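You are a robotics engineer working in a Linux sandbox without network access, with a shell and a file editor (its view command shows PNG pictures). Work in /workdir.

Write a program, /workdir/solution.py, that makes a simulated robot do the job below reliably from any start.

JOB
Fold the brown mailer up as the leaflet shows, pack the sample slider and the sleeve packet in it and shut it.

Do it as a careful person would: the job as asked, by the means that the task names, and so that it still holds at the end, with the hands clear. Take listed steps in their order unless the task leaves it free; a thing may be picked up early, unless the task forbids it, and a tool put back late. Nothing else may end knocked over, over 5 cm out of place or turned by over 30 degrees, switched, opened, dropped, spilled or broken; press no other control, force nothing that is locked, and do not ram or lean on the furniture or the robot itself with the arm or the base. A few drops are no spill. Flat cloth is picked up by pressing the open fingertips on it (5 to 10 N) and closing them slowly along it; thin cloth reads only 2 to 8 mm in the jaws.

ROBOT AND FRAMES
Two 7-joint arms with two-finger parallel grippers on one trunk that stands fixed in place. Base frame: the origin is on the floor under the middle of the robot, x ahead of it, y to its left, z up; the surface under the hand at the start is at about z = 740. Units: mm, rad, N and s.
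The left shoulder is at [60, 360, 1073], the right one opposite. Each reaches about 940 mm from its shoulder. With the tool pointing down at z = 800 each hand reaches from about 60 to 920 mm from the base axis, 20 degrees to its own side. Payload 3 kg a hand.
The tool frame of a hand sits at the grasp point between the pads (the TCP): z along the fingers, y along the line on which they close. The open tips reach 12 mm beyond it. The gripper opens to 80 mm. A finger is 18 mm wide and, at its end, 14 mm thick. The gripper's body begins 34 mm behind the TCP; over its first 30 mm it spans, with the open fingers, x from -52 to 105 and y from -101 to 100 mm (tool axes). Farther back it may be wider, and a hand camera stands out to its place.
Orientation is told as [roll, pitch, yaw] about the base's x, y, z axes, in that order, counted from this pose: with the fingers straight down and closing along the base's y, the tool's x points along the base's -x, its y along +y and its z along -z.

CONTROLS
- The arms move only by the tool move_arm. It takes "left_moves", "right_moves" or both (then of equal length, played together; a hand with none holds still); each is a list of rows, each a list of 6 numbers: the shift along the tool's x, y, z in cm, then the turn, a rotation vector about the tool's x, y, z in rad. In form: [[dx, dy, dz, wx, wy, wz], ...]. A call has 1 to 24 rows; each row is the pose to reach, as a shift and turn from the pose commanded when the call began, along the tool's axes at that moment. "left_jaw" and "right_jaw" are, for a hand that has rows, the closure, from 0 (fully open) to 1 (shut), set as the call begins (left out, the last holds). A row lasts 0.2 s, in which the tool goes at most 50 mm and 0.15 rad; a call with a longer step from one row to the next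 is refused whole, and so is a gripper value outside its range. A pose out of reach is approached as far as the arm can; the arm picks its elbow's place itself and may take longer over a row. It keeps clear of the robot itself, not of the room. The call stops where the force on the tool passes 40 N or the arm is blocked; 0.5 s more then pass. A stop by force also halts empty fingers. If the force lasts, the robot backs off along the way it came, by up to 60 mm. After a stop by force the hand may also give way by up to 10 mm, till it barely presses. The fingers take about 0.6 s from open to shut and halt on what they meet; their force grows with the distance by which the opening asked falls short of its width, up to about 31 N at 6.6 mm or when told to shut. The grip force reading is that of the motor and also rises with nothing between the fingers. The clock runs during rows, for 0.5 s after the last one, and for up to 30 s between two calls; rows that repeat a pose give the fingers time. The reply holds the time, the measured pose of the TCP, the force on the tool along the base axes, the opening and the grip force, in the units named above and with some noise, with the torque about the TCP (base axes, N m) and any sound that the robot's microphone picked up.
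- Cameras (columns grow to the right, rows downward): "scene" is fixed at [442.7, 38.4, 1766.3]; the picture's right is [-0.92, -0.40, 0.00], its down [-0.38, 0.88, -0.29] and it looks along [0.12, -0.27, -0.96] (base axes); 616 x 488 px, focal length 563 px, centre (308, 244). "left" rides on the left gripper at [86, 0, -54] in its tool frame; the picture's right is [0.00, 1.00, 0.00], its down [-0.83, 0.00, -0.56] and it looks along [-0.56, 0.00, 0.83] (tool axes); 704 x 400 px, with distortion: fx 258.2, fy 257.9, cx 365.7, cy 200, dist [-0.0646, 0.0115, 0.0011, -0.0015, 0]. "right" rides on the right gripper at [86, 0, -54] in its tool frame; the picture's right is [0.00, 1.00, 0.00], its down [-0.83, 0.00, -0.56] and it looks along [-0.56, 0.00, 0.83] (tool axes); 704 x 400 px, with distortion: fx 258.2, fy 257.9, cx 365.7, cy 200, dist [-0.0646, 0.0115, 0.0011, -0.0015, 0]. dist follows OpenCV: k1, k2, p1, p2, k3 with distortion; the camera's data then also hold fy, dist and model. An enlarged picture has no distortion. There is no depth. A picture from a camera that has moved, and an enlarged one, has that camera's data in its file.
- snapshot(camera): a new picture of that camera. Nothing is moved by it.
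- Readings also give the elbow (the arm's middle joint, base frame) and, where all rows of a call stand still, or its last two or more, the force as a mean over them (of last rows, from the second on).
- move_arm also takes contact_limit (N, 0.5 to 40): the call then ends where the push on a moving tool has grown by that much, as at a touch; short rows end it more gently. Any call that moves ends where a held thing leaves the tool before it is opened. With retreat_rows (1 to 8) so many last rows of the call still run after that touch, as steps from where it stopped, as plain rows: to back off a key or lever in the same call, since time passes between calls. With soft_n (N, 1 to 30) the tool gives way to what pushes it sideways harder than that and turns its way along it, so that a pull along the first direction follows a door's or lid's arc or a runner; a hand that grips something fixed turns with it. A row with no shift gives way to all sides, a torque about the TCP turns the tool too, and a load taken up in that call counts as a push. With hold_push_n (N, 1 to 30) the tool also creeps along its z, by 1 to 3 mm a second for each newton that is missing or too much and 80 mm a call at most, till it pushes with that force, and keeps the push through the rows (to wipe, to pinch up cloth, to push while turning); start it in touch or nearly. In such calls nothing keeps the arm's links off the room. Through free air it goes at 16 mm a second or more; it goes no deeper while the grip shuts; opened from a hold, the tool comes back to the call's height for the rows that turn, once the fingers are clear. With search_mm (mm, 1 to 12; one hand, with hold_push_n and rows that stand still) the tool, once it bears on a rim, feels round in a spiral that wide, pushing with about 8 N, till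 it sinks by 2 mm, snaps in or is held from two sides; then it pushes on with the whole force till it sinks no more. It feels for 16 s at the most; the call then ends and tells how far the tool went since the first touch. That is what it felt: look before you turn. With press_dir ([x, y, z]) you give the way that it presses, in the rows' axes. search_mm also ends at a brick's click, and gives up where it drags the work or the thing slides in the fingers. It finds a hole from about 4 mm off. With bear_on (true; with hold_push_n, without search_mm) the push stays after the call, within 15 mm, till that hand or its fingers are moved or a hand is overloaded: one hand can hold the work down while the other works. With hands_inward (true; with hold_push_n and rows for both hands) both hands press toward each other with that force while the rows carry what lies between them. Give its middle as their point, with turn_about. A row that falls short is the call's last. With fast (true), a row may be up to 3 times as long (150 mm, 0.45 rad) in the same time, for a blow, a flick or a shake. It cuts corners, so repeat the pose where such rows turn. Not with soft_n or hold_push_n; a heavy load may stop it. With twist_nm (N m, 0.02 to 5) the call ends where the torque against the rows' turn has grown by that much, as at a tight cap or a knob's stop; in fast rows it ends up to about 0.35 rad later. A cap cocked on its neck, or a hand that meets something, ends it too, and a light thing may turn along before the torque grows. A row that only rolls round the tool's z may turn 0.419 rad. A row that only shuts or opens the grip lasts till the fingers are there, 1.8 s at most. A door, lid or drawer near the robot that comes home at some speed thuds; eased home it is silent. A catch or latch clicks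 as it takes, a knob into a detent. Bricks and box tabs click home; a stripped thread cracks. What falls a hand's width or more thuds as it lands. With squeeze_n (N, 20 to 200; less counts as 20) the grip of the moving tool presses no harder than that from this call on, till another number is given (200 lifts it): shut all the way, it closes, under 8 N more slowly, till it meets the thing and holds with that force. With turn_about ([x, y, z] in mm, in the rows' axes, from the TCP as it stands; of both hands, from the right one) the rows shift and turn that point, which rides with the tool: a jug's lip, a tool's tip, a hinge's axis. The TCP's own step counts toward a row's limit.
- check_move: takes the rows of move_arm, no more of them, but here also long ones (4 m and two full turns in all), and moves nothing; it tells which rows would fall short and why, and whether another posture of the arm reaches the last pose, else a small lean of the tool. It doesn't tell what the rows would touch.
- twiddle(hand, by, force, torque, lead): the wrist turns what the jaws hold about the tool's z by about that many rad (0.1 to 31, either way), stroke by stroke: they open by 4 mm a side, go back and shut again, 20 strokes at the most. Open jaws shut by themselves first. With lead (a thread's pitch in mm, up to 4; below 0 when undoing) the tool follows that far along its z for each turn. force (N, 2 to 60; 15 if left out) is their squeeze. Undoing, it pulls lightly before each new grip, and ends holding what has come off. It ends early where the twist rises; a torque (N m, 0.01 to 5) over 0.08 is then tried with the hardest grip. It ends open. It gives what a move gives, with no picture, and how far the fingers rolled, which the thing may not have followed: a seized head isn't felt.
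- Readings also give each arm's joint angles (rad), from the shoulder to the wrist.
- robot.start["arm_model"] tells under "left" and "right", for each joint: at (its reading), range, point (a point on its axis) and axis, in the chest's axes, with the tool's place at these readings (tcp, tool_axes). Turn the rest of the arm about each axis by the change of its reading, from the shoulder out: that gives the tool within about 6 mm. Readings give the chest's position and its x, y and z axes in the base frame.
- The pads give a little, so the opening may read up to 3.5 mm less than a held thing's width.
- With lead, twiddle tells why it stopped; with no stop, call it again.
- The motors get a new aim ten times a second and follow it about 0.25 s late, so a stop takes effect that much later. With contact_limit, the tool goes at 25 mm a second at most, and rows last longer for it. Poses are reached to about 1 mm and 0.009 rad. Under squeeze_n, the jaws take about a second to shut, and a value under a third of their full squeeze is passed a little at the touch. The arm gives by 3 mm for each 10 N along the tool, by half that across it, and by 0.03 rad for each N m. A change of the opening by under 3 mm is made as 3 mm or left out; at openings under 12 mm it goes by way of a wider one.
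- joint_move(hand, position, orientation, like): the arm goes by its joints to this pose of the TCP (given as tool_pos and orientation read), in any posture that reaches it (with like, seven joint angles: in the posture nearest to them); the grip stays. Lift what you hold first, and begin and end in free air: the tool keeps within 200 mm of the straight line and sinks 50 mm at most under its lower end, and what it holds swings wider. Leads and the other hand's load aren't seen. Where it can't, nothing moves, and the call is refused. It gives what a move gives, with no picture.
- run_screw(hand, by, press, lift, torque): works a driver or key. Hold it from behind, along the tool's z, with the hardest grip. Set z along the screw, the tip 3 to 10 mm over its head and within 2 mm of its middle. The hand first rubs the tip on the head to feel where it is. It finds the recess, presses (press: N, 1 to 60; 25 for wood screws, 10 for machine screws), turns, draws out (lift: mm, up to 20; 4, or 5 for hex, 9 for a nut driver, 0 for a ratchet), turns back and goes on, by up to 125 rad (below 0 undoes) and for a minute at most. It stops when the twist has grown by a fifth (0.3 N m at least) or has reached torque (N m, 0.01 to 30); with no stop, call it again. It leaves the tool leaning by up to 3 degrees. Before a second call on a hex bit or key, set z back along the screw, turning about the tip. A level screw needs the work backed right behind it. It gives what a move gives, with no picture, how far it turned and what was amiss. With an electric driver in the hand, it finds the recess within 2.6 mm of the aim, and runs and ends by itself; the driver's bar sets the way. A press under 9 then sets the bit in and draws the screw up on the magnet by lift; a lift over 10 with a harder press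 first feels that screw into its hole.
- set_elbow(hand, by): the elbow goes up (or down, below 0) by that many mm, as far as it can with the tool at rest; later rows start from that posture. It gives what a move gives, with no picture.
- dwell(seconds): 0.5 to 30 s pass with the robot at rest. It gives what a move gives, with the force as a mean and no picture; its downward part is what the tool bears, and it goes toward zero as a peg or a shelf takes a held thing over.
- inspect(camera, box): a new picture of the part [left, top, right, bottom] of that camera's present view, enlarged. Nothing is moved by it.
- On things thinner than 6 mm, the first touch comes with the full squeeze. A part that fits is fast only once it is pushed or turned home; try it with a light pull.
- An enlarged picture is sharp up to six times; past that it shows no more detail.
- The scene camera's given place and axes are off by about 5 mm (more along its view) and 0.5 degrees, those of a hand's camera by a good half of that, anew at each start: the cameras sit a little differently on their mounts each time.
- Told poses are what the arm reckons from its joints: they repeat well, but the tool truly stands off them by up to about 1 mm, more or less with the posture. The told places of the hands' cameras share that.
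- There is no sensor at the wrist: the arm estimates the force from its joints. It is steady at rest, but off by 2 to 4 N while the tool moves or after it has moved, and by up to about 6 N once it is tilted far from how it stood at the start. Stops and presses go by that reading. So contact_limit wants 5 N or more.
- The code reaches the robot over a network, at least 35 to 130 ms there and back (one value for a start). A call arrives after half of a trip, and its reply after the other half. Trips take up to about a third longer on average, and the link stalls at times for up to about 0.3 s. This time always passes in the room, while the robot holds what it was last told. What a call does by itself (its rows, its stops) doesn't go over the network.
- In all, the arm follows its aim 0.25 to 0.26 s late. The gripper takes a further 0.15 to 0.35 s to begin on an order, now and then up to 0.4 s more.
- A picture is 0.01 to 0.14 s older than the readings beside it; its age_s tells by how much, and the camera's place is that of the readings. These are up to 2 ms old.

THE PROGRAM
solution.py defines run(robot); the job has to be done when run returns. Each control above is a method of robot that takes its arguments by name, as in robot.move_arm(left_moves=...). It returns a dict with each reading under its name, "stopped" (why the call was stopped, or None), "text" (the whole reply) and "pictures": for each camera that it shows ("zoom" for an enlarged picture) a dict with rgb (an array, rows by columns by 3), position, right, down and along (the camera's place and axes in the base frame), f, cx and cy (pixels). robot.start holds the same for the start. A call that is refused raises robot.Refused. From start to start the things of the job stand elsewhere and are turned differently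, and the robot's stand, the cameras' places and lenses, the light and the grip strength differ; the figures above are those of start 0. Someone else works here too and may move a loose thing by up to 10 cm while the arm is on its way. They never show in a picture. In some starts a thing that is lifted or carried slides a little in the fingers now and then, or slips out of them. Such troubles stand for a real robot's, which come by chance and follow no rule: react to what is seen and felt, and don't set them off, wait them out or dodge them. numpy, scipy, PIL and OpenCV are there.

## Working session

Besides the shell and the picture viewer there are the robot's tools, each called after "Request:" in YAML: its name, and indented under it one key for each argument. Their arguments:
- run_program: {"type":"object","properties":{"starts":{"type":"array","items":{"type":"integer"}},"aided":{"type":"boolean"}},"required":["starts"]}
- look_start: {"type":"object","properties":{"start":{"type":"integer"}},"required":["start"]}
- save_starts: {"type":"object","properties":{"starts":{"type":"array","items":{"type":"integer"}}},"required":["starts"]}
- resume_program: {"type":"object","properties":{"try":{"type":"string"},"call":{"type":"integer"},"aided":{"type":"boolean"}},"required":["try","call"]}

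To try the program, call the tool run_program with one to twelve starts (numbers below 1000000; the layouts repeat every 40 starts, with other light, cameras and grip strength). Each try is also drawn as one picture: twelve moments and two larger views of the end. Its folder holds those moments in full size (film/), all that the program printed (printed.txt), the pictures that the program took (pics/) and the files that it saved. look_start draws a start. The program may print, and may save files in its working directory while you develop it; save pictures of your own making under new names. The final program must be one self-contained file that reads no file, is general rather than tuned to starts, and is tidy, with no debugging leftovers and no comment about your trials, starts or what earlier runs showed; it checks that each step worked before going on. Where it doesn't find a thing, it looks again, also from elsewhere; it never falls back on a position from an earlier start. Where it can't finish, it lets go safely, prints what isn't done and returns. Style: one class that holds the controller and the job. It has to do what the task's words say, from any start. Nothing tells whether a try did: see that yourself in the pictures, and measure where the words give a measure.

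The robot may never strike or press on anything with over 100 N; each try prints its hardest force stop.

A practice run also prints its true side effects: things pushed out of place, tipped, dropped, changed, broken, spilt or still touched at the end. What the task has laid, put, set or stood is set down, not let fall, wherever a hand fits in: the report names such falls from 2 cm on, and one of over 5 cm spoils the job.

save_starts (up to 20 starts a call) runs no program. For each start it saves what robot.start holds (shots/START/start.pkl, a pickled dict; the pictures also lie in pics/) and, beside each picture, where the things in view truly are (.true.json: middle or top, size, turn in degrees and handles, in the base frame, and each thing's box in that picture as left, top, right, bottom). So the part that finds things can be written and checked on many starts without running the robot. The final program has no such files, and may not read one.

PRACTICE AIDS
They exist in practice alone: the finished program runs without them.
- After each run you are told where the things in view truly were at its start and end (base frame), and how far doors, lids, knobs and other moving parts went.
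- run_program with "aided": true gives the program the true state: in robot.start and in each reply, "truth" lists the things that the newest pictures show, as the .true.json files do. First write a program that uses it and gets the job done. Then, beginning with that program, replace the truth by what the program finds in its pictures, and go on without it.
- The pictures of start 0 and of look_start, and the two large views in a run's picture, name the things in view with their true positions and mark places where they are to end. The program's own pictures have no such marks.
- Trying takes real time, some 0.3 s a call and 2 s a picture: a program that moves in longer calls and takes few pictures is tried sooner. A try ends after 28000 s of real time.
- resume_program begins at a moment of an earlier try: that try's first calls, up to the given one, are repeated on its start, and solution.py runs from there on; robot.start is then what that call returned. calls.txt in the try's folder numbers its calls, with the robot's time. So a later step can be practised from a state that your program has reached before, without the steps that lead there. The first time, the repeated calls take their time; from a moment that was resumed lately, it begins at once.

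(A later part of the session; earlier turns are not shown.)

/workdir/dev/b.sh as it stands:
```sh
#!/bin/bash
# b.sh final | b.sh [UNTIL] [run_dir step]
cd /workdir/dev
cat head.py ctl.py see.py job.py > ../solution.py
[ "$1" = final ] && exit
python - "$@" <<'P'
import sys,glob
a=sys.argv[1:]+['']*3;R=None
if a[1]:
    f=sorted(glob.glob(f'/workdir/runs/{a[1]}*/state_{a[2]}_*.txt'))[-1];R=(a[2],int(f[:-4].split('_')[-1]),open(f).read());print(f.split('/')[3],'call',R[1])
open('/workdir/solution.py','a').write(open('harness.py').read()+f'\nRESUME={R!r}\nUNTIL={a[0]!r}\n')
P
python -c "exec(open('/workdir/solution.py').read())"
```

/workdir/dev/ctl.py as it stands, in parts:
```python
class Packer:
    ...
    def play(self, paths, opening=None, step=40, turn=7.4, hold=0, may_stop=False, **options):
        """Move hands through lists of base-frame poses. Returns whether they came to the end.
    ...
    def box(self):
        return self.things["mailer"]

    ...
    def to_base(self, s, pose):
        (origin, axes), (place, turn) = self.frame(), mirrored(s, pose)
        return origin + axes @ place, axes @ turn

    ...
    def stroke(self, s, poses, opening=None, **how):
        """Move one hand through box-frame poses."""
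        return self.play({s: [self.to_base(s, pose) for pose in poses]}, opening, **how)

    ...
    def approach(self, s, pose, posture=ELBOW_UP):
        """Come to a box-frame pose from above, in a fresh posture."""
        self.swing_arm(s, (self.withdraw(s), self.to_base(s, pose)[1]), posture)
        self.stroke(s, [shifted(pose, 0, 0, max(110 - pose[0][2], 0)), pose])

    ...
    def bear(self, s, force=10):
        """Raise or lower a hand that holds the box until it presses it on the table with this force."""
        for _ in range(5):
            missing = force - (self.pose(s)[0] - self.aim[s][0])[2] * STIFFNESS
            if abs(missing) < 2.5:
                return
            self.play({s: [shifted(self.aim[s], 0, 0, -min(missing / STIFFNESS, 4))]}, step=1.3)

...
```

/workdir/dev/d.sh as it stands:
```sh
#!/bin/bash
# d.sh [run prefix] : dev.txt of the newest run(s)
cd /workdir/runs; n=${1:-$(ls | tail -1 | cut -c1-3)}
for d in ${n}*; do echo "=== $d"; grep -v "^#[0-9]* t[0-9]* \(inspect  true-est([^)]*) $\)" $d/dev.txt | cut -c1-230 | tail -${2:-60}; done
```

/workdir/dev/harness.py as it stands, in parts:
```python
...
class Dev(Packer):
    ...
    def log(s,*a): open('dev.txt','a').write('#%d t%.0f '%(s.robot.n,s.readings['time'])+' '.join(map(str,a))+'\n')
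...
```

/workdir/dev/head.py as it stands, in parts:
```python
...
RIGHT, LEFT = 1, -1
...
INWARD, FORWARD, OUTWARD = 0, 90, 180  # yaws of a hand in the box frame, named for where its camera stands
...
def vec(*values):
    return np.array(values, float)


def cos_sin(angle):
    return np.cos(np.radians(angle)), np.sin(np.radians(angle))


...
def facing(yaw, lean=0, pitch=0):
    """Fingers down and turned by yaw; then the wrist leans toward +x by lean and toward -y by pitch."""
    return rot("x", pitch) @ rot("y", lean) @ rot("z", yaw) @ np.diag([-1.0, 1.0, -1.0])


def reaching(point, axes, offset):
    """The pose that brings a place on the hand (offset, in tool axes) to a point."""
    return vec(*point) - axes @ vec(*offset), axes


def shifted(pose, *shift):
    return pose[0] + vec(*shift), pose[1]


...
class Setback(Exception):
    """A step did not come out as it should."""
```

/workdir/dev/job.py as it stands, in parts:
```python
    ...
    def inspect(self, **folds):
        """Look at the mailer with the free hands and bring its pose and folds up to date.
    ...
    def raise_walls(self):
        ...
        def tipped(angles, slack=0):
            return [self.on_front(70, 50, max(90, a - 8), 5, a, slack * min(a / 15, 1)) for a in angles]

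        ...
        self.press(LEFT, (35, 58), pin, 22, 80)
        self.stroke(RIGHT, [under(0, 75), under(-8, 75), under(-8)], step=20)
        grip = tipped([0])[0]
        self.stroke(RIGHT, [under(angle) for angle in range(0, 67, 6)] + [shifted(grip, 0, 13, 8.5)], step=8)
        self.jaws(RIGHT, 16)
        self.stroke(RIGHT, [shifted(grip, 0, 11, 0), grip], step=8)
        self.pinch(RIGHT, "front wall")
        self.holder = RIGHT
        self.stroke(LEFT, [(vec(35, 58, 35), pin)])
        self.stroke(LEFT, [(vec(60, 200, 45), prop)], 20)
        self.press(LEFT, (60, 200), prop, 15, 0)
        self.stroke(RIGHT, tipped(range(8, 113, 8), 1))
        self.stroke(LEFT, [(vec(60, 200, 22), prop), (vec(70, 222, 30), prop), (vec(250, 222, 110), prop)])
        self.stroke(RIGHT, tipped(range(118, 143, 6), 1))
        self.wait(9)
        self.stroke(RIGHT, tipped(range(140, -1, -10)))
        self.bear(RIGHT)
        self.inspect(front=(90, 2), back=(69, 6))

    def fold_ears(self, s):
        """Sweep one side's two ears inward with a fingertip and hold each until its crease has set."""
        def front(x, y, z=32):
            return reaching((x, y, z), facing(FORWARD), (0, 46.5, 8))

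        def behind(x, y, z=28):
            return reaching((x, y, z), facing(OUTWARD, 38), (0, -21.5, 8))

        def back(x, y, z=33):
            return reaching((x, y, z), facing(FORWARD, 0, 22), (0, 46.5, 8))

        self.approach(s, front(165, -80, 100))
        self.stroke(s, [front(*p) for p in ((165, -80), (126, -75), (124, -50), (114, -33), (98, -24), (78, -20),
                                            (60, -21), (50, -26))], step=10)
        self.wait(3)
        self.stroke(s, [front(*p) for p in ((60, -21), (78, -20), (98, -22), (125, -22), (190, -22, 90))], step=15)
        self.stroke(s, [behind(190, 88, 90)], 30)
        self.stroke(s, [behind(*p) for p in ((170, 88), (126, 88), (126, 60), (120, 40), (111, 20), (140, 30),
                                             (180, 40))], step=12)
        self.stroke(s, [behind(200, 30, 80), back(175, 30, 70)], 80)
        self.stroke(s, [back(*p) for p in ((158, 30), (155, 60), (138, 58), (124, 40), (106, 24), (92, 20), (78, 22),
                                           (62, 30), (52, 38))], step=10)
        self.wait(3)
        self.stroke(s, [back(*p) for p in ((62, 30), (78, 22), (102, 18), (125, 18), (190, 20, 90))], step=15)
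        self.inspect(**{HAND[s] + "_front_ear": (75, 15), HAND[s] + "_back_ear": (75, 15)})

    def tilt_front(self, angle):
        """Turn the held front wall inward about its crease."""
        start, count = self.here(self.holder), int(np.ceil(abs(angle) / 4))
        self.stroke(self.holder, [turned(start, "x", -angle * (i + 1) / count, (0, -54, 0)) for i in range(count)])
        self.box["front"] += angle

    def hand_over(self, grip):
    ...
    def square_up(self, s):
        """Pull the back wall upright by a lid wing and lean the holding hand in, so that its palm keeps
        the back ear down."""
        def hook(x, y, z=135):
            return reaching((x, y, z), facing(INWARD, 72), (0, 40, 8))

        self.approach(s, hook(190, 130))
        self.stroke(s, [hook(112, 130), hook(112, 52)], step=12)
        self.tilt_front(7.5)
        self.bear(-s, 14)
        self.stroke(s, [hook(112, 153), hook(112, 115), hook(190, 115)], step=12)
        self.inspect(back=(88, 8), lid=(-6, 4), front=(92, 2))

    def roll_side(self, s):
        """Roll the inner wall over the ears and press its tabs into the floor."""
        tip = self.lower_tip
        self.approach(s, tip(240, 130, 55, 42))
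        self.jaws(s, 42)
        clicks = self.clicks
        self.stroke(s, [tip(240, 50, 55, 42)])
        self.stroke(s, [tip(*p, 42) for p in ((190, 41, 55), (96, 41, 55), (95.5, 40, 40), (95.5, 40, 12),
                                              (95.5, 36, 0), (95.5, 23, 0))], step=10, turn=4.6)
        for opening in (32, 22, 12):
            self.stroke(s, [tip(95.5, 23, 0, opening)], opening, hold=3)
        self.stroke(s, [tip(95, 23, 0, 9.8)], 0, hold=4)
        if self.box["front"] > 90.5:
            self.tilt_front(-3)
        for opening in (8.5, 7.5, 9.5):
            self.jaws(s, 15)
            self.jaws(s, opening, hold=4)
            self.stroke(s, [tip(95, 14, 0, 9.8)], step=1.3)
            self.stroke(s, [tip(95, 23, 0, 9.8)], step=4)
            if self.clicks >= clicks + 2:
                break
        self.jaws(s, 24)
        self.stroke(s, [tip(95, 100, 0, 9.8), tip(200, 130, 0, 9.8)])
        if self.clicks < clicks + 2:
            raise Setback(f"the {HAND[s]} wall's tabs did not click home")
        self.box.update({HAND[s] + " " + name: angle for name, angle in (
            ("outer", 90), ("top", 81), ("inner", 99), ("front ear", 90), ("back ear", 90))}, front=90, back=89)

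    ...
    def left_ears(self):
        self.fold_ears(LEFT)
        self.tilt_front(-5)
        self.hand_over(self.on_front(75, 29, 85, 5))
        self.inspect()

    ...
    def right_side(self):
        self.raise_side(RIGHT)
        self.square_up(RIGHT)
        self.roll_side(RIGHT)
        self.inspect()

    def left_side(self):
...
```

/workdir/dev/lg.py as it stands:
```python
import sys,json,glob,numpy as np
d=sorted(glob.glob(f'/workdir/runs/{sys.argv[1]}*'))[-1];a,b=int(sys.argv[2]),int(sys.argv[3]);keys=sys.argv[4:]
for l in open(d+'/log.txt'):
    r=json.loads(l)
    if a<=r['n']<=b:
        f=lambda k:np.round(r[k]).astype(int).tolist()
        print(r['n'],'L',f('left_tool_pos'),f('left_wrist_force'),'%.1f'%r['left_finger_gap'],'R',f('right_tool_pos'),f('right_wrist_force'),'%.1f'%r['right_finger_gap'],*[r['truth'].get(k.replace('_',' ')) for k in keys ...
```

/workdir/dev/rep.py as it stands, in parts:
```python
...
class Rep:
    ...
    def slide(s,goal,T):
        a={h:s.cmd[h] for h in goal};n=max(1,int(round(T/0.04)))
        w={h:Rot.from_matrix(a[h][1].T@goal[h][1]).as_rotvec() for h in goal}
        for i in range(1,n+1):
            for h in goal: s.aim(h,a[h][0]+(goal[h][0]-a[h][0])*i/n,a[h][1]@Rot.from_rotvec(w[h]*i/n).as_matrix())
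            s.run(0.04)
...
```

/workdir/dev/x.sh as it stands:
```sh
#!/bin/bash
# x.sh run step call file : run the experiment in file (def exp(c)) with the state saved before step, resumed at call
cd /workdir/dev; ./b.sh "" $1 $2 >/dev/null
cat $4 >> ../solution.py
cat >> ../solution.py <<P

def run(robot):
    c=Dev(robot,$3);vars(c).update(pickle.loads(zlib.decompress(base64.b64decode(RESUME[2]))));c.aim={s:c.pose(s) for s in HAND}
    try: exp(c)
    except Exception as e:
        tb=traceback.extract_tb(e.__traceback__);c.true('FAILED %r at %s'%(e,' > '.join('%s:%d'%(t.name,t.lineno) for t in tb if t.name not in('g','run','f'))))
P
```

View /workdir/runs/061_start6/film.png

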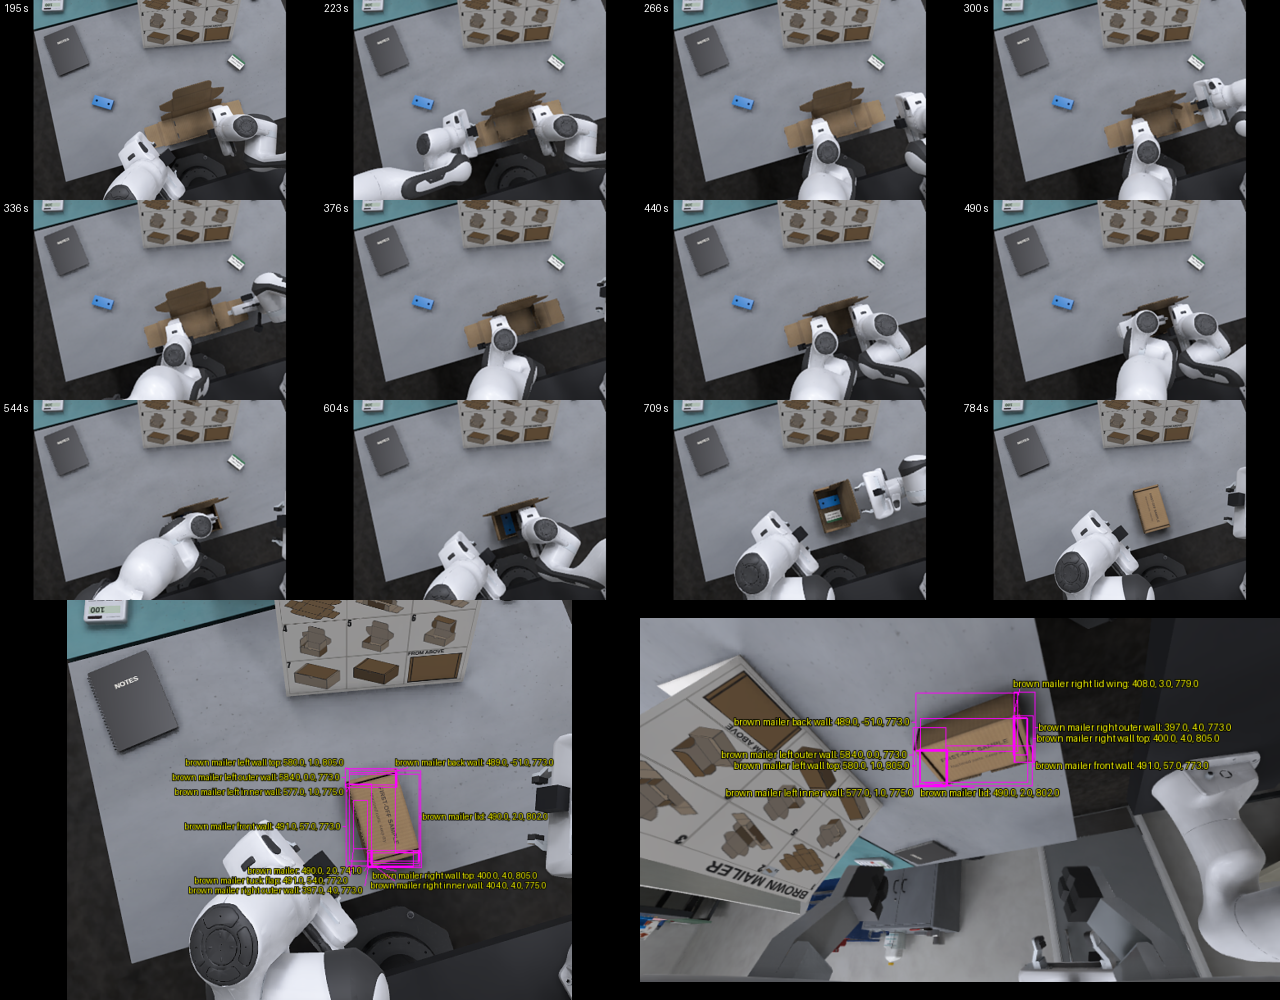

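```bash
cd /workdir; python dev/lg.py 061 196 217 back front right_outer right_top right_inner | sed 's/L \[[^]]*\]//'
```

```text
196  [-3, 1, 16] 2.7 R [428, -83, 800] [4, 0, 1] 42.1 86.1 91.2 90.4 97.0 8.1
197  [-1, -1, 13] 2.7 R [428, -76, 776] [-1, 1, 0] 42.1 86.3 91.2 90.3 98.9 43.1
198  [-1, 0, 14] 2.7 R [428, -81, 776] [1, 2, 1] 32.3 86.3 91.2 90.0 98.3 52.6
199  [0, 0, 2] 2.7 R [427, -86, 775] [2, -1, 1] 22.1 84.4 90.8 89.0 90.2 73.7
200  [-2, 0, 13] 2.7 R [428, -86, 776] [1, -1, 1] 22.0 84.4 90.8 89.0 90.2 73.7
201  [-2, -1, 13] 2.7 R [428, -90, 777] [2, 0, 1] 14.8 84.4 90.8 89.6 73.4 98.6
202  [1, 0, 10] 2.7 R [428, -92, 776] [1, -3, 6] 9.0 84.5 90.7 90.1 69.3 110.8
203  [2, -1, 11] 2.7 R [428, -92, 776] [1, -3, 8] 9.0 84.5 88.6 90.0 69.3 110.8
204  [1, -1, 12] 2.7 R [428, -91, 777] [1, 2, -1] 15.3 81.7 88.6 89.4 71.7 102.0
205  [1, -2, 13] 2.7 R [428, -92, 777] [1, 0, 0] 10.1 81.7 88.6 89.9 69.3 109.3
206  [-1, -2, 14] 2.7 R [429, -92, 774] [-3, -6, 19] 10.4 81.8 88.5 89.9 69.3 109.3
207  [0, 0, 12] 2.7 R [428, -92, 774] [2, -2, -3] 10.2 81.8 88.6 89.9 69.3 109.4
208  [0, -1, 13] 2.7 R [429, -91, 776] [1, 0, -2] 15.3 81.8 88.6 89.9 69.4 109.3
209  [0, 0, 13] 2.7 R [428, -92, 776] [0, -2, -1] 9.1 81.9 88.6 90.0 69.9 110.2
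210  [2, 0, 11] 2.7 R [428, -92, 775] [-3, -5, 23] 9.2 82.0 88.6 90.3 71.6 108.5
211  [0, 1, 13] 2.7 R [428, -92, 775] [2, -1, 0] 9.1 82.1 88.6 90.2 72.3 107.9
212  [1, 1, 10] 2.7 R [428, -91, 775] [0, 1, -1] 15.1 82.1 88.6 90.1 72.4 106.7
213  [0, 0, 13] 2.7 R [428, -91, 775] [0, 0, -2] 10.2 82.2 88.7 90.0 73.0 106.1
214  [2, -1, 12] 2.7 R [429, -91, 772] [-6, -4, 14] 15.4 82.8 88.7 90.4 80.3 99.2
215  [1, 2, 13] 2.7 R [428, -92, 774] [0, -1, -2] 9.5 87.8 89.1 89.7 81.5 98.9
216  [0, -1, 13] 2.7 R [428, -91, 776] [0, 2, -1] 23.5 87.8 89.1 89.6 81.5 97.8
217  [-1, 1, 15] 2.7 R [428, -196, 882] [1, 1, -1] 23.5 87.8 89.2 89.6 81.5 97.8
```

```bash
cd /workdir; python - <<'E'
p='dev/job.py';s=open(p).read()
a=s.index('        self.approach(s, hook(190, 130))');b=s.index('    def roll_side(')
s=s[:a]+'''        reach = 47
        for _ in range(4):
            self.approach(s, hook(190, 130))
            self.stroke(s, [hook(112, 130), hook(112, reach)], step=12)
            self.tilt_front(7.5)
            self.bear(-s, 14)
            self.stroke(s, [hook(112, 153), hook(112, 115), hook(190, 115)], step=12)
            self.inspect(back=(88, 8), lid=(-1, 2), front=(91.5, 1))
            if 85.5 < self.box["back"] < 90:
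                return
            reach += np.clip(2 * (self.box["back"] - 88), -5, 5)
            self.tilt_front(-7.5)
        raise Setback("the back wall does not stay upright")

'''+s[b:]
s=s.replace('''        if self.box["front"] > 90.5:
            self.tilt_front(-3)
''','')
s=s.replace('''        self.roll_side(RIGHT)
''','''        self.roll_side(RIGHT)
        self.tilt_front(-3)
''').replace('''        self.box["front"] += angle
''','').replace('''        self.tilt_front(-5)
''','''        self.tilt_front(-5)
        self.box["front"] = 85
''')
s=s.replace('''        self.stroke(LEFT, [(vec(35, 58, 35), pin)])
''','''        self.stroke(LEFT, [(vec(35, 58, 35), pin)])
        home = max(self.box["x"], 424)
        self.slide(np.clip(424, self.box["x"] - 108, self.box["x"]))
''').replace('''        self.stroke(RIGHT, tipped(range(140, -1, -10)))
''','''        self.stroke(RIGHT, tipped(range(140, -1, -10)))
        self.slide(home)
''').replace('''    def fold_ears(self, s):''','''    def slide(self, x):
        """Push or pull the held box along the table."""
        self.play({self.holder: [shifted(self.aim[self.holder], x - self.box["x"], 0, 0)]}, step=15)
        self.box["x"] = x

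    def fold_ears(self, s):''')
open(p,'w').write(s)
E
dev/b.sh
```

```text
(no output)
```

Request:
run_program:
  starts: [24,16,29]
  aided: true

```text
start 24: the program ran to its end; ended at 115 s after 68 calls; force stops 0; side effects: sample box is still touched; sample box back is still touched; picture: runs/062_start24/film.png
truly, at the start (base frame, mm): brown mailer middle [459.0, -36.0, 741.0], turned -96.0 degrees; sample slider middle [354.0, 345.0, 749.0], turned 176.0 degrees; brown mailer inside top [463.0, -37.0, 743.0], turned -96.0 degrees; sleeve packet middle [625.0, -344.0, 749.0], turned 163.0 degrees; brown mailer left inner wall middle [480.0, 157.0, 741.0], turned to 0.0 degrees (shut 90.0, open 0.0); brown mailer left wall top middle [476.0, 123.0, 741.0], turned to 0.0 degrees (shut 90.0, open 0.0); brown mailer right back ear middle [531.0, -158.0, 741.0], turned to 0.0 degrees (shut 90.0, open 0.0); brown mailer left outer wall middle [473.0, 88.0, 741.0], turned to -0.0 degrees (shut 90.0, open 0.0); brown mailer left back ear middle [555.0, 68.0, 741.0], turned to 0.0 degrees (shut 90.0, open 0.0); brown mailer right lid wing middle [617.0, -159.0, 741.0], turned to 0.0 degrees (shut 90.0, open 0.0); brown mailer right wall top middle [442.0, -195.0, 741.0], turned to 0.0 degrees (shut 90.0, open 0.0); brown mailer right outer wall middle [446.0, -161.0, 741.0], turned to -0.0 degrees (shut 90.0, open 0.0); brown mailer right inner wall middle [439.0, -229.0, 741.0], turned to 0.0 degrees (shut 90.0, open 0.0); brown mailer left lid wing middle [639.0, 50.0, 741.0], turned to 0.0 degrees (shut 90.0, open 0.0); brown mailer left front ear middle [388.0, 86.0, 741.0], turned to -0.0 degrees (shut 90.0, open 0.0);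 brown mailer back wall middle [544.0, -45.0, 741.0], turned to -0.0 degrees (shut 90.0, open 0.0)
truly, at the end (base frame, mm): brown mailer middle [370.0, 0.0, 741.0], turned -90.0 degrees; sample slider middle [364.0, 412.0, 749.0], turned 176.0 degrees; brown mailer inside top [374.0, 0.0, 743.0], turned -90.0 degrees; sleeve packet middle [625.0, -344.0, 749.0], turned 163.0 degrees; brown mailer right front ear middle [285.0, -113.0, 742.0], turned to 0.0 degrees (shut 90.0, open 0.0); brown mailer back wall middle [455.0, 0.0, 741.0], turned to -0.0 degrees (shut 90.0, open 0.0); brown mailer front wall middle [285.0, 1.0, 741.0], turned to -0.0 degrees (shut 90.0, open 0.0); brown mailer left back ear middle [455.0, 113.0, 742.0], turned to 0.1 degrees (shut 90.0, open 0.0); brown mailer left outer wall middle [371.0, 125.0, 742.0], turned to 0.1 degrees (shut 90.0, open 0.0); brown mailer right outer wall middle [369.0, -125.0, 741.0], turned to 0.0 degrees (shut 90.0, open 0.0); brown mailer lid middle [539.0, -1.0, 741.0], turned to 0.0 degrees (shut 90.0, open 0.0); brown mailer right wall top middle [369.0, -160.0, 742.0], turned to 0.0 degrees (shut 90.0, open 0.0); brown mailer left lid wing middle [540.0, 104.0, 742.0], turned to 0.1 degrees (shut 90.0, open 0.0); brown mailer left wall top middle [371.0, 160.0, 742.0], turned to 0.0 degrees (shut 90.0, open 0.0); brown mailer right back ear middle [453.0, -114.0, 742.0], turned to 0.2 degrees (shut 90.0, open 0.0); brown mailer right inner wall middle [369.0, -194.0, 742.0], turned to 0.0 degrees (shut 90.0, open 0.0)
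truly, parts that move: brown mailer left inner wall turns from 90 (shut) to 0 (open) degrees: 0 at the start, 0 to 0 on the way, -0 at the end; brown mailer left wall top turns from 90 (shut) to 0 (open) degrees: 0 at the start, 0 to 0 on the way, 0 at the end; brown mailer right back ear turns from 90 (shut) to 0 (open) degrees: 0 at the start, 0 to 0.5 on the way, 0.2 at the end; brown mailer left outer wall turns from 90 (shut) to 0 (open) degrees: -0 at the start, -0 to 0.2 on the way, 0.1 at the end; brown mailer left back ear turns from 90 (shut) to 0 (open) degrees: 0 at the start, 0 to 0.1 on the way, 0.1 at the end; brown mailer right lid wing turns from 90 (shut) to 0 (open) degrees: 0 at the start, 0 to 0 on the way, 0 at the end; brown mailer right wall top turns from 90 (shut) to 0 (open) degrees: 0 at the start, 0 to 0 on the way, 0 at the end; brown mailer right outer wall turns from 90 (shut) to 0 (open) degrees: -0 at the start, -0 to -0 on the way, 0 at the end
FAILED Setback('a pose is out of reach') at raise_walls:727 > stroke:226 > play:189

start 16: the program ran to its end; ended at 82 s after 50 calls; force stops 0; side effects: none; picture: runs/062_start16/film.png
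truly, at the start (base frame, mm): brown mailer middle [677.0, 22.0, 741.0], turned 56.0 degrees; sample slider middle [838.0, 354.0, 749.0], turned -69.0 degrees; brown mailer inside top [674.0, 24.0, 743.0], turned 56.0 degrees; sleeve packet middle [606.0, -300.0, 749.0], turned -42.0 degrees; brown mailer left inner wall middle [569.0, -139.0, 741.0], turned to 0.0 degrees (shut 90.0, open 0.0); brown mailer left wall top middle [588.0, -111.0, 741.0], turned to 0.0 degrees (shut 90.0, open 0.0); brown mailer left front ear middle [684.0, -119.0, 741.0], turned to -0.0 degrees (shut 90.0, open 0.0); brown mailer right lid wing middle [595.0, 204.0, 741.0], turned to 0.0 degrees (shut 90.0, open 0.0); brown mailer left outer wall middle [608.0, -82.0, 741.0], turned to -0.0 degrees (shut 90.0, open 0.0); brown mailer right back ear middle [671.0, 163.0, 741.0], turned to 0.0 degrees (shut 90.0, open 0.0); brown mailer left back ear middle [544.0, -26.0, 741.0], turned to 0.0 degrees (shut 90.0, open 0.0); brown mailer right inner wall middle [785.0, 183.0, 741.0], turned to 0.0 degrees (shut 90.0, open 0.0); brown mailer right wall top middle [766.0, 155.0, 741.0], turned to 0.0 degrees (shut 90.0, open 0.0); brown mailer lid middle [536.0, 116.0, 741.0], turned to -0.0 degrees (shut 90.0, open 0.0); brown mailer front wall middle [748.0, -25.0, 741.0], turned to 0.0 degrees (shut 90.0, open 0.0); brown mailer tuck flap middle [470.0, 161.0, 741.0], turned to -0.0 degrees (shut 90.0, open 0.0)
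truly, at the end (base frame, mm): brown mailer middle [630.0, -60.0, 742.0], turned 1.0 degrees; sample slider middle [838.0, 354.0, 749.0], turned -69.0 degrees; sleeve packet middle [676.0, -332.0, 749.0], turned -40.0 degrees; brown mailer right back ear middle [742.0, 25.0, 742.0], turned to 0.0 degrees (shut 90.0, open 0.0); brown mailer left front ear middle [517.0, -145.0, 742.0], turned to 0.1 degrees (shut 90.0, open 0.0); brown mailer left wall top middle [470.0, -62.0, 741.0], turned to 0.1 degrees (shut 90.0, open 0.0); brown mailer right wall top middle [789.0, -58.0, 742.0], turned to 0.1 degrees (shut 90.0, open 0.0); brown mailer left outer wall middle [505.0, -61.0, 742.0], turned to -0.0 degrees (shut 90.0, open 0.0); brown mailer right outer wall middle [755.0, -59.0, 742.0], turned to 0.0 degrees (shut 90.0, open 0.0); brown mailer left inner wall middle [436.0, -62.0, 742.0], turned to 0.0 degrees (shut 90.0, open 0.0); brown mailer right inner wall middle [824.0, -58.0, 742.0], turned to -0.0 degrees (shut 90.0, open 0.0); brown mailer right lid wing middle [733.0, 111.0, 742.0], turned to 0.1 degrees (shut 90.0, open 0.0); brown mailer back wall middle [629.0, 26.0, 742.0], turned to -0.0 degrees (shut 90.0, open 0.0); brown mailer front wall middle [631.0, -145.0, 742.0], turned to 0.0 degrees (shut 90.0, open 0.0); brown mailer left back ear middle [515.0, 23.0, 742.0], turned to 0.1 degrees (shut 90.0, open 0.0); brown mailer right front ear middle [744.0, -143.0, 742.0], turned to 0.0 degrees (shut 90.0, open 0.0)
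truly, parts that move: brown mailer left inner wall turns from 90 (shut) to 0 (open) degrees: 0 at the start, 0 to 0 on the way, 0 at the end; brown mailer left wall top turns from 90 (shut) to 0 (open) degrees: 0 at the start, 0 to 0.1 on the way, 0.1 at the end; brown mailer left front ear turns from 90 (shut) to 0 (open) degrees: -0 at the start, -0 to 0.1 on the way, 0.1 at the end; brown mailer right lid wing turns from 90 (shut) to 0 (open) degrees: 0 at the start, 0 to 0.1 on the way, 0.1 at the end; brown mailer left outer wall turns from 90 (shut) to 0 (open) degrees: -0 at the start, -0 to 0.2 on the way, -0 at the end; brown mailer right back ear turns from 90 (shut) to 0 (open) degrees: 0 at the start, 0 to 0.8 on the way, 0 at the end; brown mailer left back ear turns from 90 (shut) to 0 (open) degrees: 0 at the start, 0 to 0.1 on the way, 0.1 at the end; brown mailer right inner wall turns from 90 (shut) to 0 (open) degrees: 0 at the start, 0 to 0 on the way, -0 at the end
FAILED Setback('a pose is out of reach') at lay_out:700 > herd:689 > skim:677 > visit:657 > play:189

start 29: the program ran to its end; ended at 721 s after 363 calls; force stops 0; side effects: none; picture: runs/062_start29/film.png
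truly, at the start (base frame, mm): brown mailer middle [541.0, -106.0, 741.0], turned -61.0 degrees; sample slider middle [526.0, 282.0, 749.0], turned 151.0 degrees; brown mailer inside top [544.0, -104.0, 743.0], turned -61.0 degrees; sleeve packet middle [671.0, -377.0, 749.0], turned -68.0 degrees; brown mailer left lid wing middle [637.0, 69.0, 741.0], turned to 0.0 degrees (shut 90.0, open 0.0); brown mailer left back ear middle [558.0, 34.0, 741.0], turned to 0.0 degrees (shut 90.0, open 0.0); brown mailer right inner wall middle [636.0, -275.0, 741.0], turned to 0.0 degrees (shut 90.0, open 0.0); brown mailer right wall top middle [619.0, -245.0, 741.0], turned to 0.0 degrees (shut 90.0, open 0.0); brown mailer tuck flap middle [758.0, 17.0, 741.0], turned to -0.0 degrees (shut 90.0, open 0.0); brown mailer lid middle [688.0, -23.0, 741.0], turned to -0.0 degrees (shut 90.0, open 0.0); brown mailer right outer wall middle [602.0, -215.0, 741.0], turned to -0.0 degrees (shut 90.0, open 0.0); brown mailer right front ear middle [523.0, -246.0, 741.0], turned to -0.0 degrees (shut 90.0, open 0.0); brown mailer left wall top middle [462.0, 33.0, 741.0], turned to 0.0 degrees (shut 90.0, open 0.0); brown mailer left inner wall middle [445.0, 63.0, 741.0], turned to 0.0 degrees (shut 90.0, open 0.0); brown mailer back wall middle [615.0, -64.0, 741.0], turned to -0.0 degrees (shut 90.0, open 0.0); brown mailer left outer wall middle [479.0, 3.0, 741.0], turned to -0.0 degrees (shut 90.0, open 0.0)
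truly, at the end (base frame, mm): brown mailer right wall top middle [398.0, 2.0, 805.0], turned to 79.3 degrees (shut 90.0, open 0.0); brown mailer lid middle [488.0, 4.0, 803.0], turned to 90.5 degrees (shut 90.0, open 0.0); brown mailer front wall middle [486.0, 59.0, 773.0], turned to 89.5 degrees (shut 90.0, open 0.0); brown mailer tuck flap middle [486.0, 56.0, 774.0], turned to 89.1 degrees (shut 90.0, open 0.0); brown mailer back wall middle [490.0, -48.0, 773.0], turned to 90.9 degrees (shut 90.0, open 0.0); brown mailer right lid wing middle [407.0, 1.0, 780.0], turned to 90.9 degrees (shut 90.0, open 0.0); brown mailer right inner wall middle [402.0, 2.0, 775.0], turned to 99.9 degrees (shut 90.0, open 0.0); brown mailer right outer wall middle [395.0, 1.0, 773.0], turned to 89.7 degrees (shut 90.0, open 0.0); brown mailer left wall top middle [579.0, 8.0, 805.0], turned to 80.7 degrees (shut 90.0, open 0.0); brown mailer left inner wall middle [575.0, 8.0, 775.0], turned to 98.5 degrees (shut 90.0, open 0.0); brown mailer left outer wall middle [582.0, 9.0, 773.0], turned to 89.6 degrees (shut 90.0, open 0.0)
truly, parts that move: brown mailer left lid wing turns from 90 (shut) to 0 (open) degrees: 0 at the start, -0.2 to 157.4 on the way, 89.8 at the end; brown mailer left back ear turns from 90 (shut) to 0 (open) degrees: 0 at the start, -0.7 to 161.8 on the way, 89.5 at the end; brown mailer right inner wall turns from 90 (shut) to 0 (open) degrees: 0 at the start, 0 to 111.8 on the way, 99.9 at the end; brown mailer right wall top turns from 90 (shut) to 0 (open) degrees: 0 at the start, 0 to 81.1 on the way, 79.3 at the end; brown mailer tuck flap turns from 90 (shut) to 0 (open) degrees: -0 at the start, -0 to 106.8 on the way, 89.1 at the end; brown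 mailer lid turns from 90 (shut) to 0 (open) degrees: -0 at the start, -4.4 to 90.5 on the way, 90.5 at the end; brown mailer right outer wall turns from 90 (shut) to 0 (open) degrees: -0 at the start, -2.7 to 90.4 on the way, 89.7 at the end; brown mailer right front ear turns from 90 (shut) to 0 (open) degrees: -0 at the start, -0 to 155.2 on the way, 89.5 at the end
OK
```

```bash
cd /workdir; dev/d.sh "" 14
```

```text
=== 062_start16
#0 t0 == prepare edge None
#5 t5 survey mailer true-est(-1.6 3.3 z1 -0.2) 
#20 t37 calibrate  true-est(-1.6 3.3 z1 -0.2) 
#20 t37 == lay_out edge 492.0
#23 t40 survey mailer slider packet true-est(1.7 2.0 z1 -0.2) 
#29 t51 pick_up packet true-est(1.7 2.0 z1 -0.2) 
#31 t55   ! stopped in row 5 (right hand): the force on the tool changed by as much as was asked; the commanded pose now lies on the row's line, as far along as the tool got
#35 t60 survey mailer slider packet true-est(1.6 3.0 z1 -0.2) 
#50 t82   ! left hand out of reach, approached as far as the arm can: row 2 (row 2: the arm is stretched; short by 6.0 mm and 0.0 rad)
#50 t82 FAILED Setback('a pose is out of reach') at lay_out:700 > herd:689 > skim:677 > visit:657 > play:189 true-est(-94.5 -6.4 z2 -55.1) 
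=== 062_start24
#0 t0 == prepare edge None
#5 t5 survey mailer true-est(-1.9 -0.5 z1 0.3) 
#20 t34 calibrate  true-est(-1.9 -0.5 z1 0.3) 
#20 t34 == lay_out edge 291.0
#23 t38 survey mailer slider packet true-est(-0.7 0.5 z1 0.2) 
#29 t49 pick_up slider true-est(-0.7 0.5 z1 0.2) 
#35 t58 survey mailer slider packet true-est(-1.0 0.3 z1 0.2) 
#47 t76 herd  true-est(-26.4 -92.6 z2 6.1) 
#50 t79 survey mailer slider packet true-est(-0.5 0.9 z2 0.5) 
#50 t79 == raise_walls edge 291.0
#58 t94     look  share 0.99
#68 t115   ! right hand out of reach, approached as far as the arm can: row 5 (row 5: the arm would meet the robot's body; short by 4.0 mm and 0.0 rad)
#68 t115 FAILED Setback('a pose is out of reach') at raise_walls:727 > stroke:226 > play:189 true-est(-0.9 1.8 z1 0.4) 
=== 062_start29
#299 t581     look Lwing=88(90) share 0.93
#304 t593 pinch -1 front wall true-est(1.4 0.6 z2 0.1) 
#305 t594 take_front -1 true-est(1.4 0.6 z2 0.1) 
#316 t618 fold_wing 1 true-est(1.4 0.6 z2 0.1) Rwing=91
#318 t623 turn_box  true-est(0.0 0.0 z2 0.1) 
#321 t629 let_go  true-est(0.0 0.0 z1 0.1) 
#328 t638     look Rwing=91(91) share 0.91
#328 t638 == shut edge 340.0
#332 t650 back_up 1 true-est(0.7 -1.3 z1 -0.3) 
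#337 t661 pinch -1 tuck true-est(0.7 -2.3 z2 -0.3) 
#342 t679 fold_tuck -1 true-est(1.7 -1.3 z1 -0.3) tuck=53
#347 t692   ! stopped in row 2 (left hand): the held thing left the tool; the commanded pose is now the measured one
#355 t709 close_lid -1 true-est(2.6 -3.3 z1 -0.3) tuck=89 lid=90 back=91 S[-35, 1, 11, -89] P[32, 5, 11, -89]
#363 t721     look lid=89(90) tuck=90(89) share 0.91
```

```bash
cd /workdir; cat > dev/x1.py <<'E'
def exp(c):
    c.things['mailer']=dict(x=368.,y=0.5,yaw=-90.4)
    def under(angle,radius,pitch,lean):
        cc,n=cos_sin(angle);return reaching((70,-54-radius*cc-1.5*n,1.5+radius*n-1.5*cc),facing(OUTWARD,lean,pitch),(0,40,-3))
    for pitch,lean,dy in ((30,-15,0),(25,-15,0),(30,-8,0),(30,-15,60),(30,-15,120),(30,0,0)):
        out=[]
        for dx in (20,10,0,-10,-25):
            P=[c.to_base(RIGHT,shifted(p,dy,dx,0)) for p in (shifted(under(0,75,pitch,lean),0,0,70),under(-8,75,pitch,lean))]
            p0,a0=c.aim[RIGHT]
            t=c.robot.check_move(right_moves=[[*((p-p0)@a0/10).tolist(),*Rotation.from_matrix(a0.T@r).as_rotvec().tolist()] for p,r in P])['text']
            out.append((dx,re.findall(r'short by ([0-9.]+)',t)[:1], 'body' in t, 'other arm' in t))
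        c.log(pitch,lean,dy,' '.join('%d:%s%s%s'%(a,''.join(b) or 'ok','B'*x,'A'*y) for a,b,x,y in out))
    c.log(t[:300],c.readings['right_joint angles'],c.readings['right_elbow'])
E
dev/x.sh 062_start24 raise_walls 67 x1.py; cat dev/arm.py | cut -c1-200; ls /workdir /workdir/shots/3 /workdir/shots/3/pics
```

```text
class Arm:
    def __init__(s,model,chest):
        s.m={k:np.array(v,float) for k,v in model.items()};s.chest=np.array(chest,float)
    def fk(s,q):
        m=s.m;R=np.eye(3);t=s.chest.copy();P=[];A=[]
        for p,a,d in zip(m['point'],m['axis'],q-m['at']):
            P.append(R@p+t);A.append(R@a);Q=Rot.from_rotvec(a*d).as_matrix();t=t+R@(p-Q@p);R=R@Q
        return np.array(P),np.array(A),R@m['tcp']+t,R@m['tool_axes'].T
    def ik(s,p,R,q,fix=None,n=60):
        q=np.array(q,float);lo,hi=s.m['range'].T
        for _ in range(n):
            P,A,t,T=s.fk(q);e=np.r_[(p-t)/300,Rot.from_matrix(R@T.T).as_rotvec()]
            if np.abs(e).max()<1e-3: return q
            J=np.vstack([np.cross(A,t-P).T/300,A.T])
            if fix is not None: J[:,fix]=0
            d=J.T@np.linalg.solve(J@J.T+1e-3*np.eye(6),e);q=np.clip(q+d*min(1,.4/np.abs(d).max()),lo,hi)
        return None
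/workdir:
dev
pics
runs
shots
solution.py
start0

/workdir/shots/3:
pics
start.pkl

/workdir/shots/3/pics:
000_left.json
000_left.png
000_left.true.json
000_right.json
000_right.png
000_right.true.json
000_scene.json
000_scene.png
000_scene.true.json
```

Request:
resume_program:
  try: "runs/062_start24"
  call: 67
  aided: true

```text
start 24: the program ran to its end; ended at 116 s after 30 calls; force stops 0; side effects: sample box is still touched; sample box back is still touched; picture: runs/063_start24/film.png
truly, at the start (base frame, mm): brown mailer middle [459.0, -36.0, 741.0], turned -96.0 degrees; sample slider middle [354.0, 345.0, 749.0], turned 176.0 degrees; brown mailer inside top [463.0, -37.0, 743.0], turned -96.0 degrees; sleeve packet middle [625.0, -344.0, 749.0], turned 163.0 degrees; brown mailer left inner wall middle [480.0, 157.0, 741.0], turned to 0.0 degrees (shut 90.0, open 0.0); brown mailer left wall top middle [476.0, 123.0, 741.0], turned to 0.0 degrees (shut 90.0, open 0.0); brown mailer right back ear middle [531.0, -158.0, 741.0], turned to 0.0 degrees (shut 90.0, open 0.0); brown mailer left outer wall middle [473.0, 88.0, 741.0], turned to -0.0 degrees (shut 90.0, open 0.0); brown mailer left back ear middle [555.0, 68.0, 741.0], turned to 0.0 degrees (shut 90.0, open 0.0); brown mailer right lid wing middle [617.0, -159.0, 741.0], turned to 0.0 degrees (shut 90.0, open 0.0); brown mailer right wall top middle [442.0, -195.0, 741.0], turned to 0.0 degrees (shut 90.0, open 0.0); brown mailer right outer wall middle [446.0, -161.0, 741.0], turned to -0.0 degrees (shut 90.0, open 0.0); brown mailer right inner wall middle [439.0, -229.0, 741.0], turned to 0.0 degrees (shut 90.0, open 0.0); brown mailer left lid wing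 middle [639.0, 50.0, 741.0], turned to 0.0 degrees (shut 90.0, open 0.0); brown mailer left front ear middle [388.0, 86.0, 741.0], turned to -0.0 degrees (shut 90.0, open 0.0); brown mailer back wall middle [544.0, -45.0, 741.0], turned to -0.0 degrees (shut 90.0, open 0.0)
truly, at the end (base frame, mm): brown mailer middle [370.0, 0.0, 741.0], turned -90.0 degrees; sample slider middle [364.0, 412.0, 749.0], turned 176.0 degrees; brown mailer inside top [374.0, 0.0, 743.0], turned -90.0 degrees; sleeve packet middle [625.0, -344.0, 749.0], turned 163.0 degrees; brown mailer back wall middle [455.0, 0.0, 741.0], turned to -0.0 degrees (shut 90.0, open 0.0); brown mailer left back ear middle [455.0, 113.0, 742.0], turned to 0.1 degrees (shut 90.0, open 0.0); brown mailer right front ear middle [285.0, -113.0, 742.0], turned to 0.0 degrees (shut 90.0, open 0.0); brown mailer left outer wall middle [371.0, 125.0, 742.0], turned to 0.1 degrees (shut 90.0, open 0.0); brown mailer front wall middle [285.0, 1.0, 741.0], turned to -0.0 degrees (shut 90.0, open 0.0); brown mailer lid middle [539.0, -1.0, 741.0], turned to 0.0 degrees (shut 90.0, open 0.0); brown mailer left lid wing middle [540.0, 104.0, 742.0], turned to 0.1 degrees (shut 90.0, open 0.0); brown mailer right outer wall middle [369.0, -125.0, 741.0], turned to 0.0 degrees (shut 90.0, open 0.0); brown mailer left wall top middle [371.0, 160.0, 742.0], turned to 0.0 degrees (shut 90.0, open 0.0); brown mailer right back ear middle [453.0, -114.0, 742.0], turned to 0.2 degrees (shut 90.0, open 0.0); brown mailer right wall top middle [369.0, -160.0, 742.0], turned to 0.0 degrees (shut 90.0, open 0.0); brown mailer left front ear middle [286.0, 114.0, 742.0], turned to 0.3 degrees (shut 90.0, open 0.0)
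truly, parts that move: brown mailer left inner wall turns from 90 (shut) to 0 (open) degrees: 0 at the start, 0 to 0 on the way, -0 at the end; brown mailer left wall top turns from 90 (shut) to 0 (open) degrees: 0 at the start, 0 to 0 on the way, 0 at the end; brown mailer right back ear turns from 90 (shut) to 0 (open) degrees: 0 at the start, 0 to 0.5 on the way, 0.2 at the end; brown mailer left outer wall turns from 90 (shut) to 0 (open) degrees: -0 at the start, -0 to 0.2 on the way, 0.1 at the end; brown mailer left back ear turns from 90 (shut) to 0 (open) degrees: 0 at the start, 0 to 0.1 on the way, 0.1 at the end; brown mailer right lid wing turns from 90 (shut) to 0 (open) degrees: 0 at the start, 0 to 0 on the way, 0 at the end; brown mailer right wall top turns from 90 (shut) to 0 (open) degrees: 0 at the start, 0 to 0 on the way, 0 at the end; brown mailer right outer wall turns from 90 (shut) to 0 (open) degrees: -0 at the start, -0 to -0 on the way, 0 at the end
```

```bash
cd /workdir; dev/d.sh
```

```text
=== 063_start24
#72 t113 30 -15 0 20:ok 10:ok 0:4.0B -10:15.0B -25:18.0B
#77 t113 25 -15 0 20:ok 10:ok 0:ok -10:9.0B -25:12.0B
#82 t113 30 -8 0 20:ok 10:ok 0:4.0B -10:14.0B -25:15.0B
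#87 t113 30 -15 60 20:ok 10:ok 0:4.0B -10:15.0B -25:18.0B
#92 t113 30 -15 120 20:ok 10:ok 0:5.0B -10:15.0B -25:8.0
#97 t113 30 0 0 20:ok 10:ok 0:4.0B -10:11.0B -25:14.0B
#97 t113 right hand would fall short: row 2 (row 2: the arm would meet the robot's body; short by 14.0 mm and 0.0 rad; no clear posture reaches the last pose from here; it does with the tool turned by [-0.157, 0.192, -0.087] rad a
```

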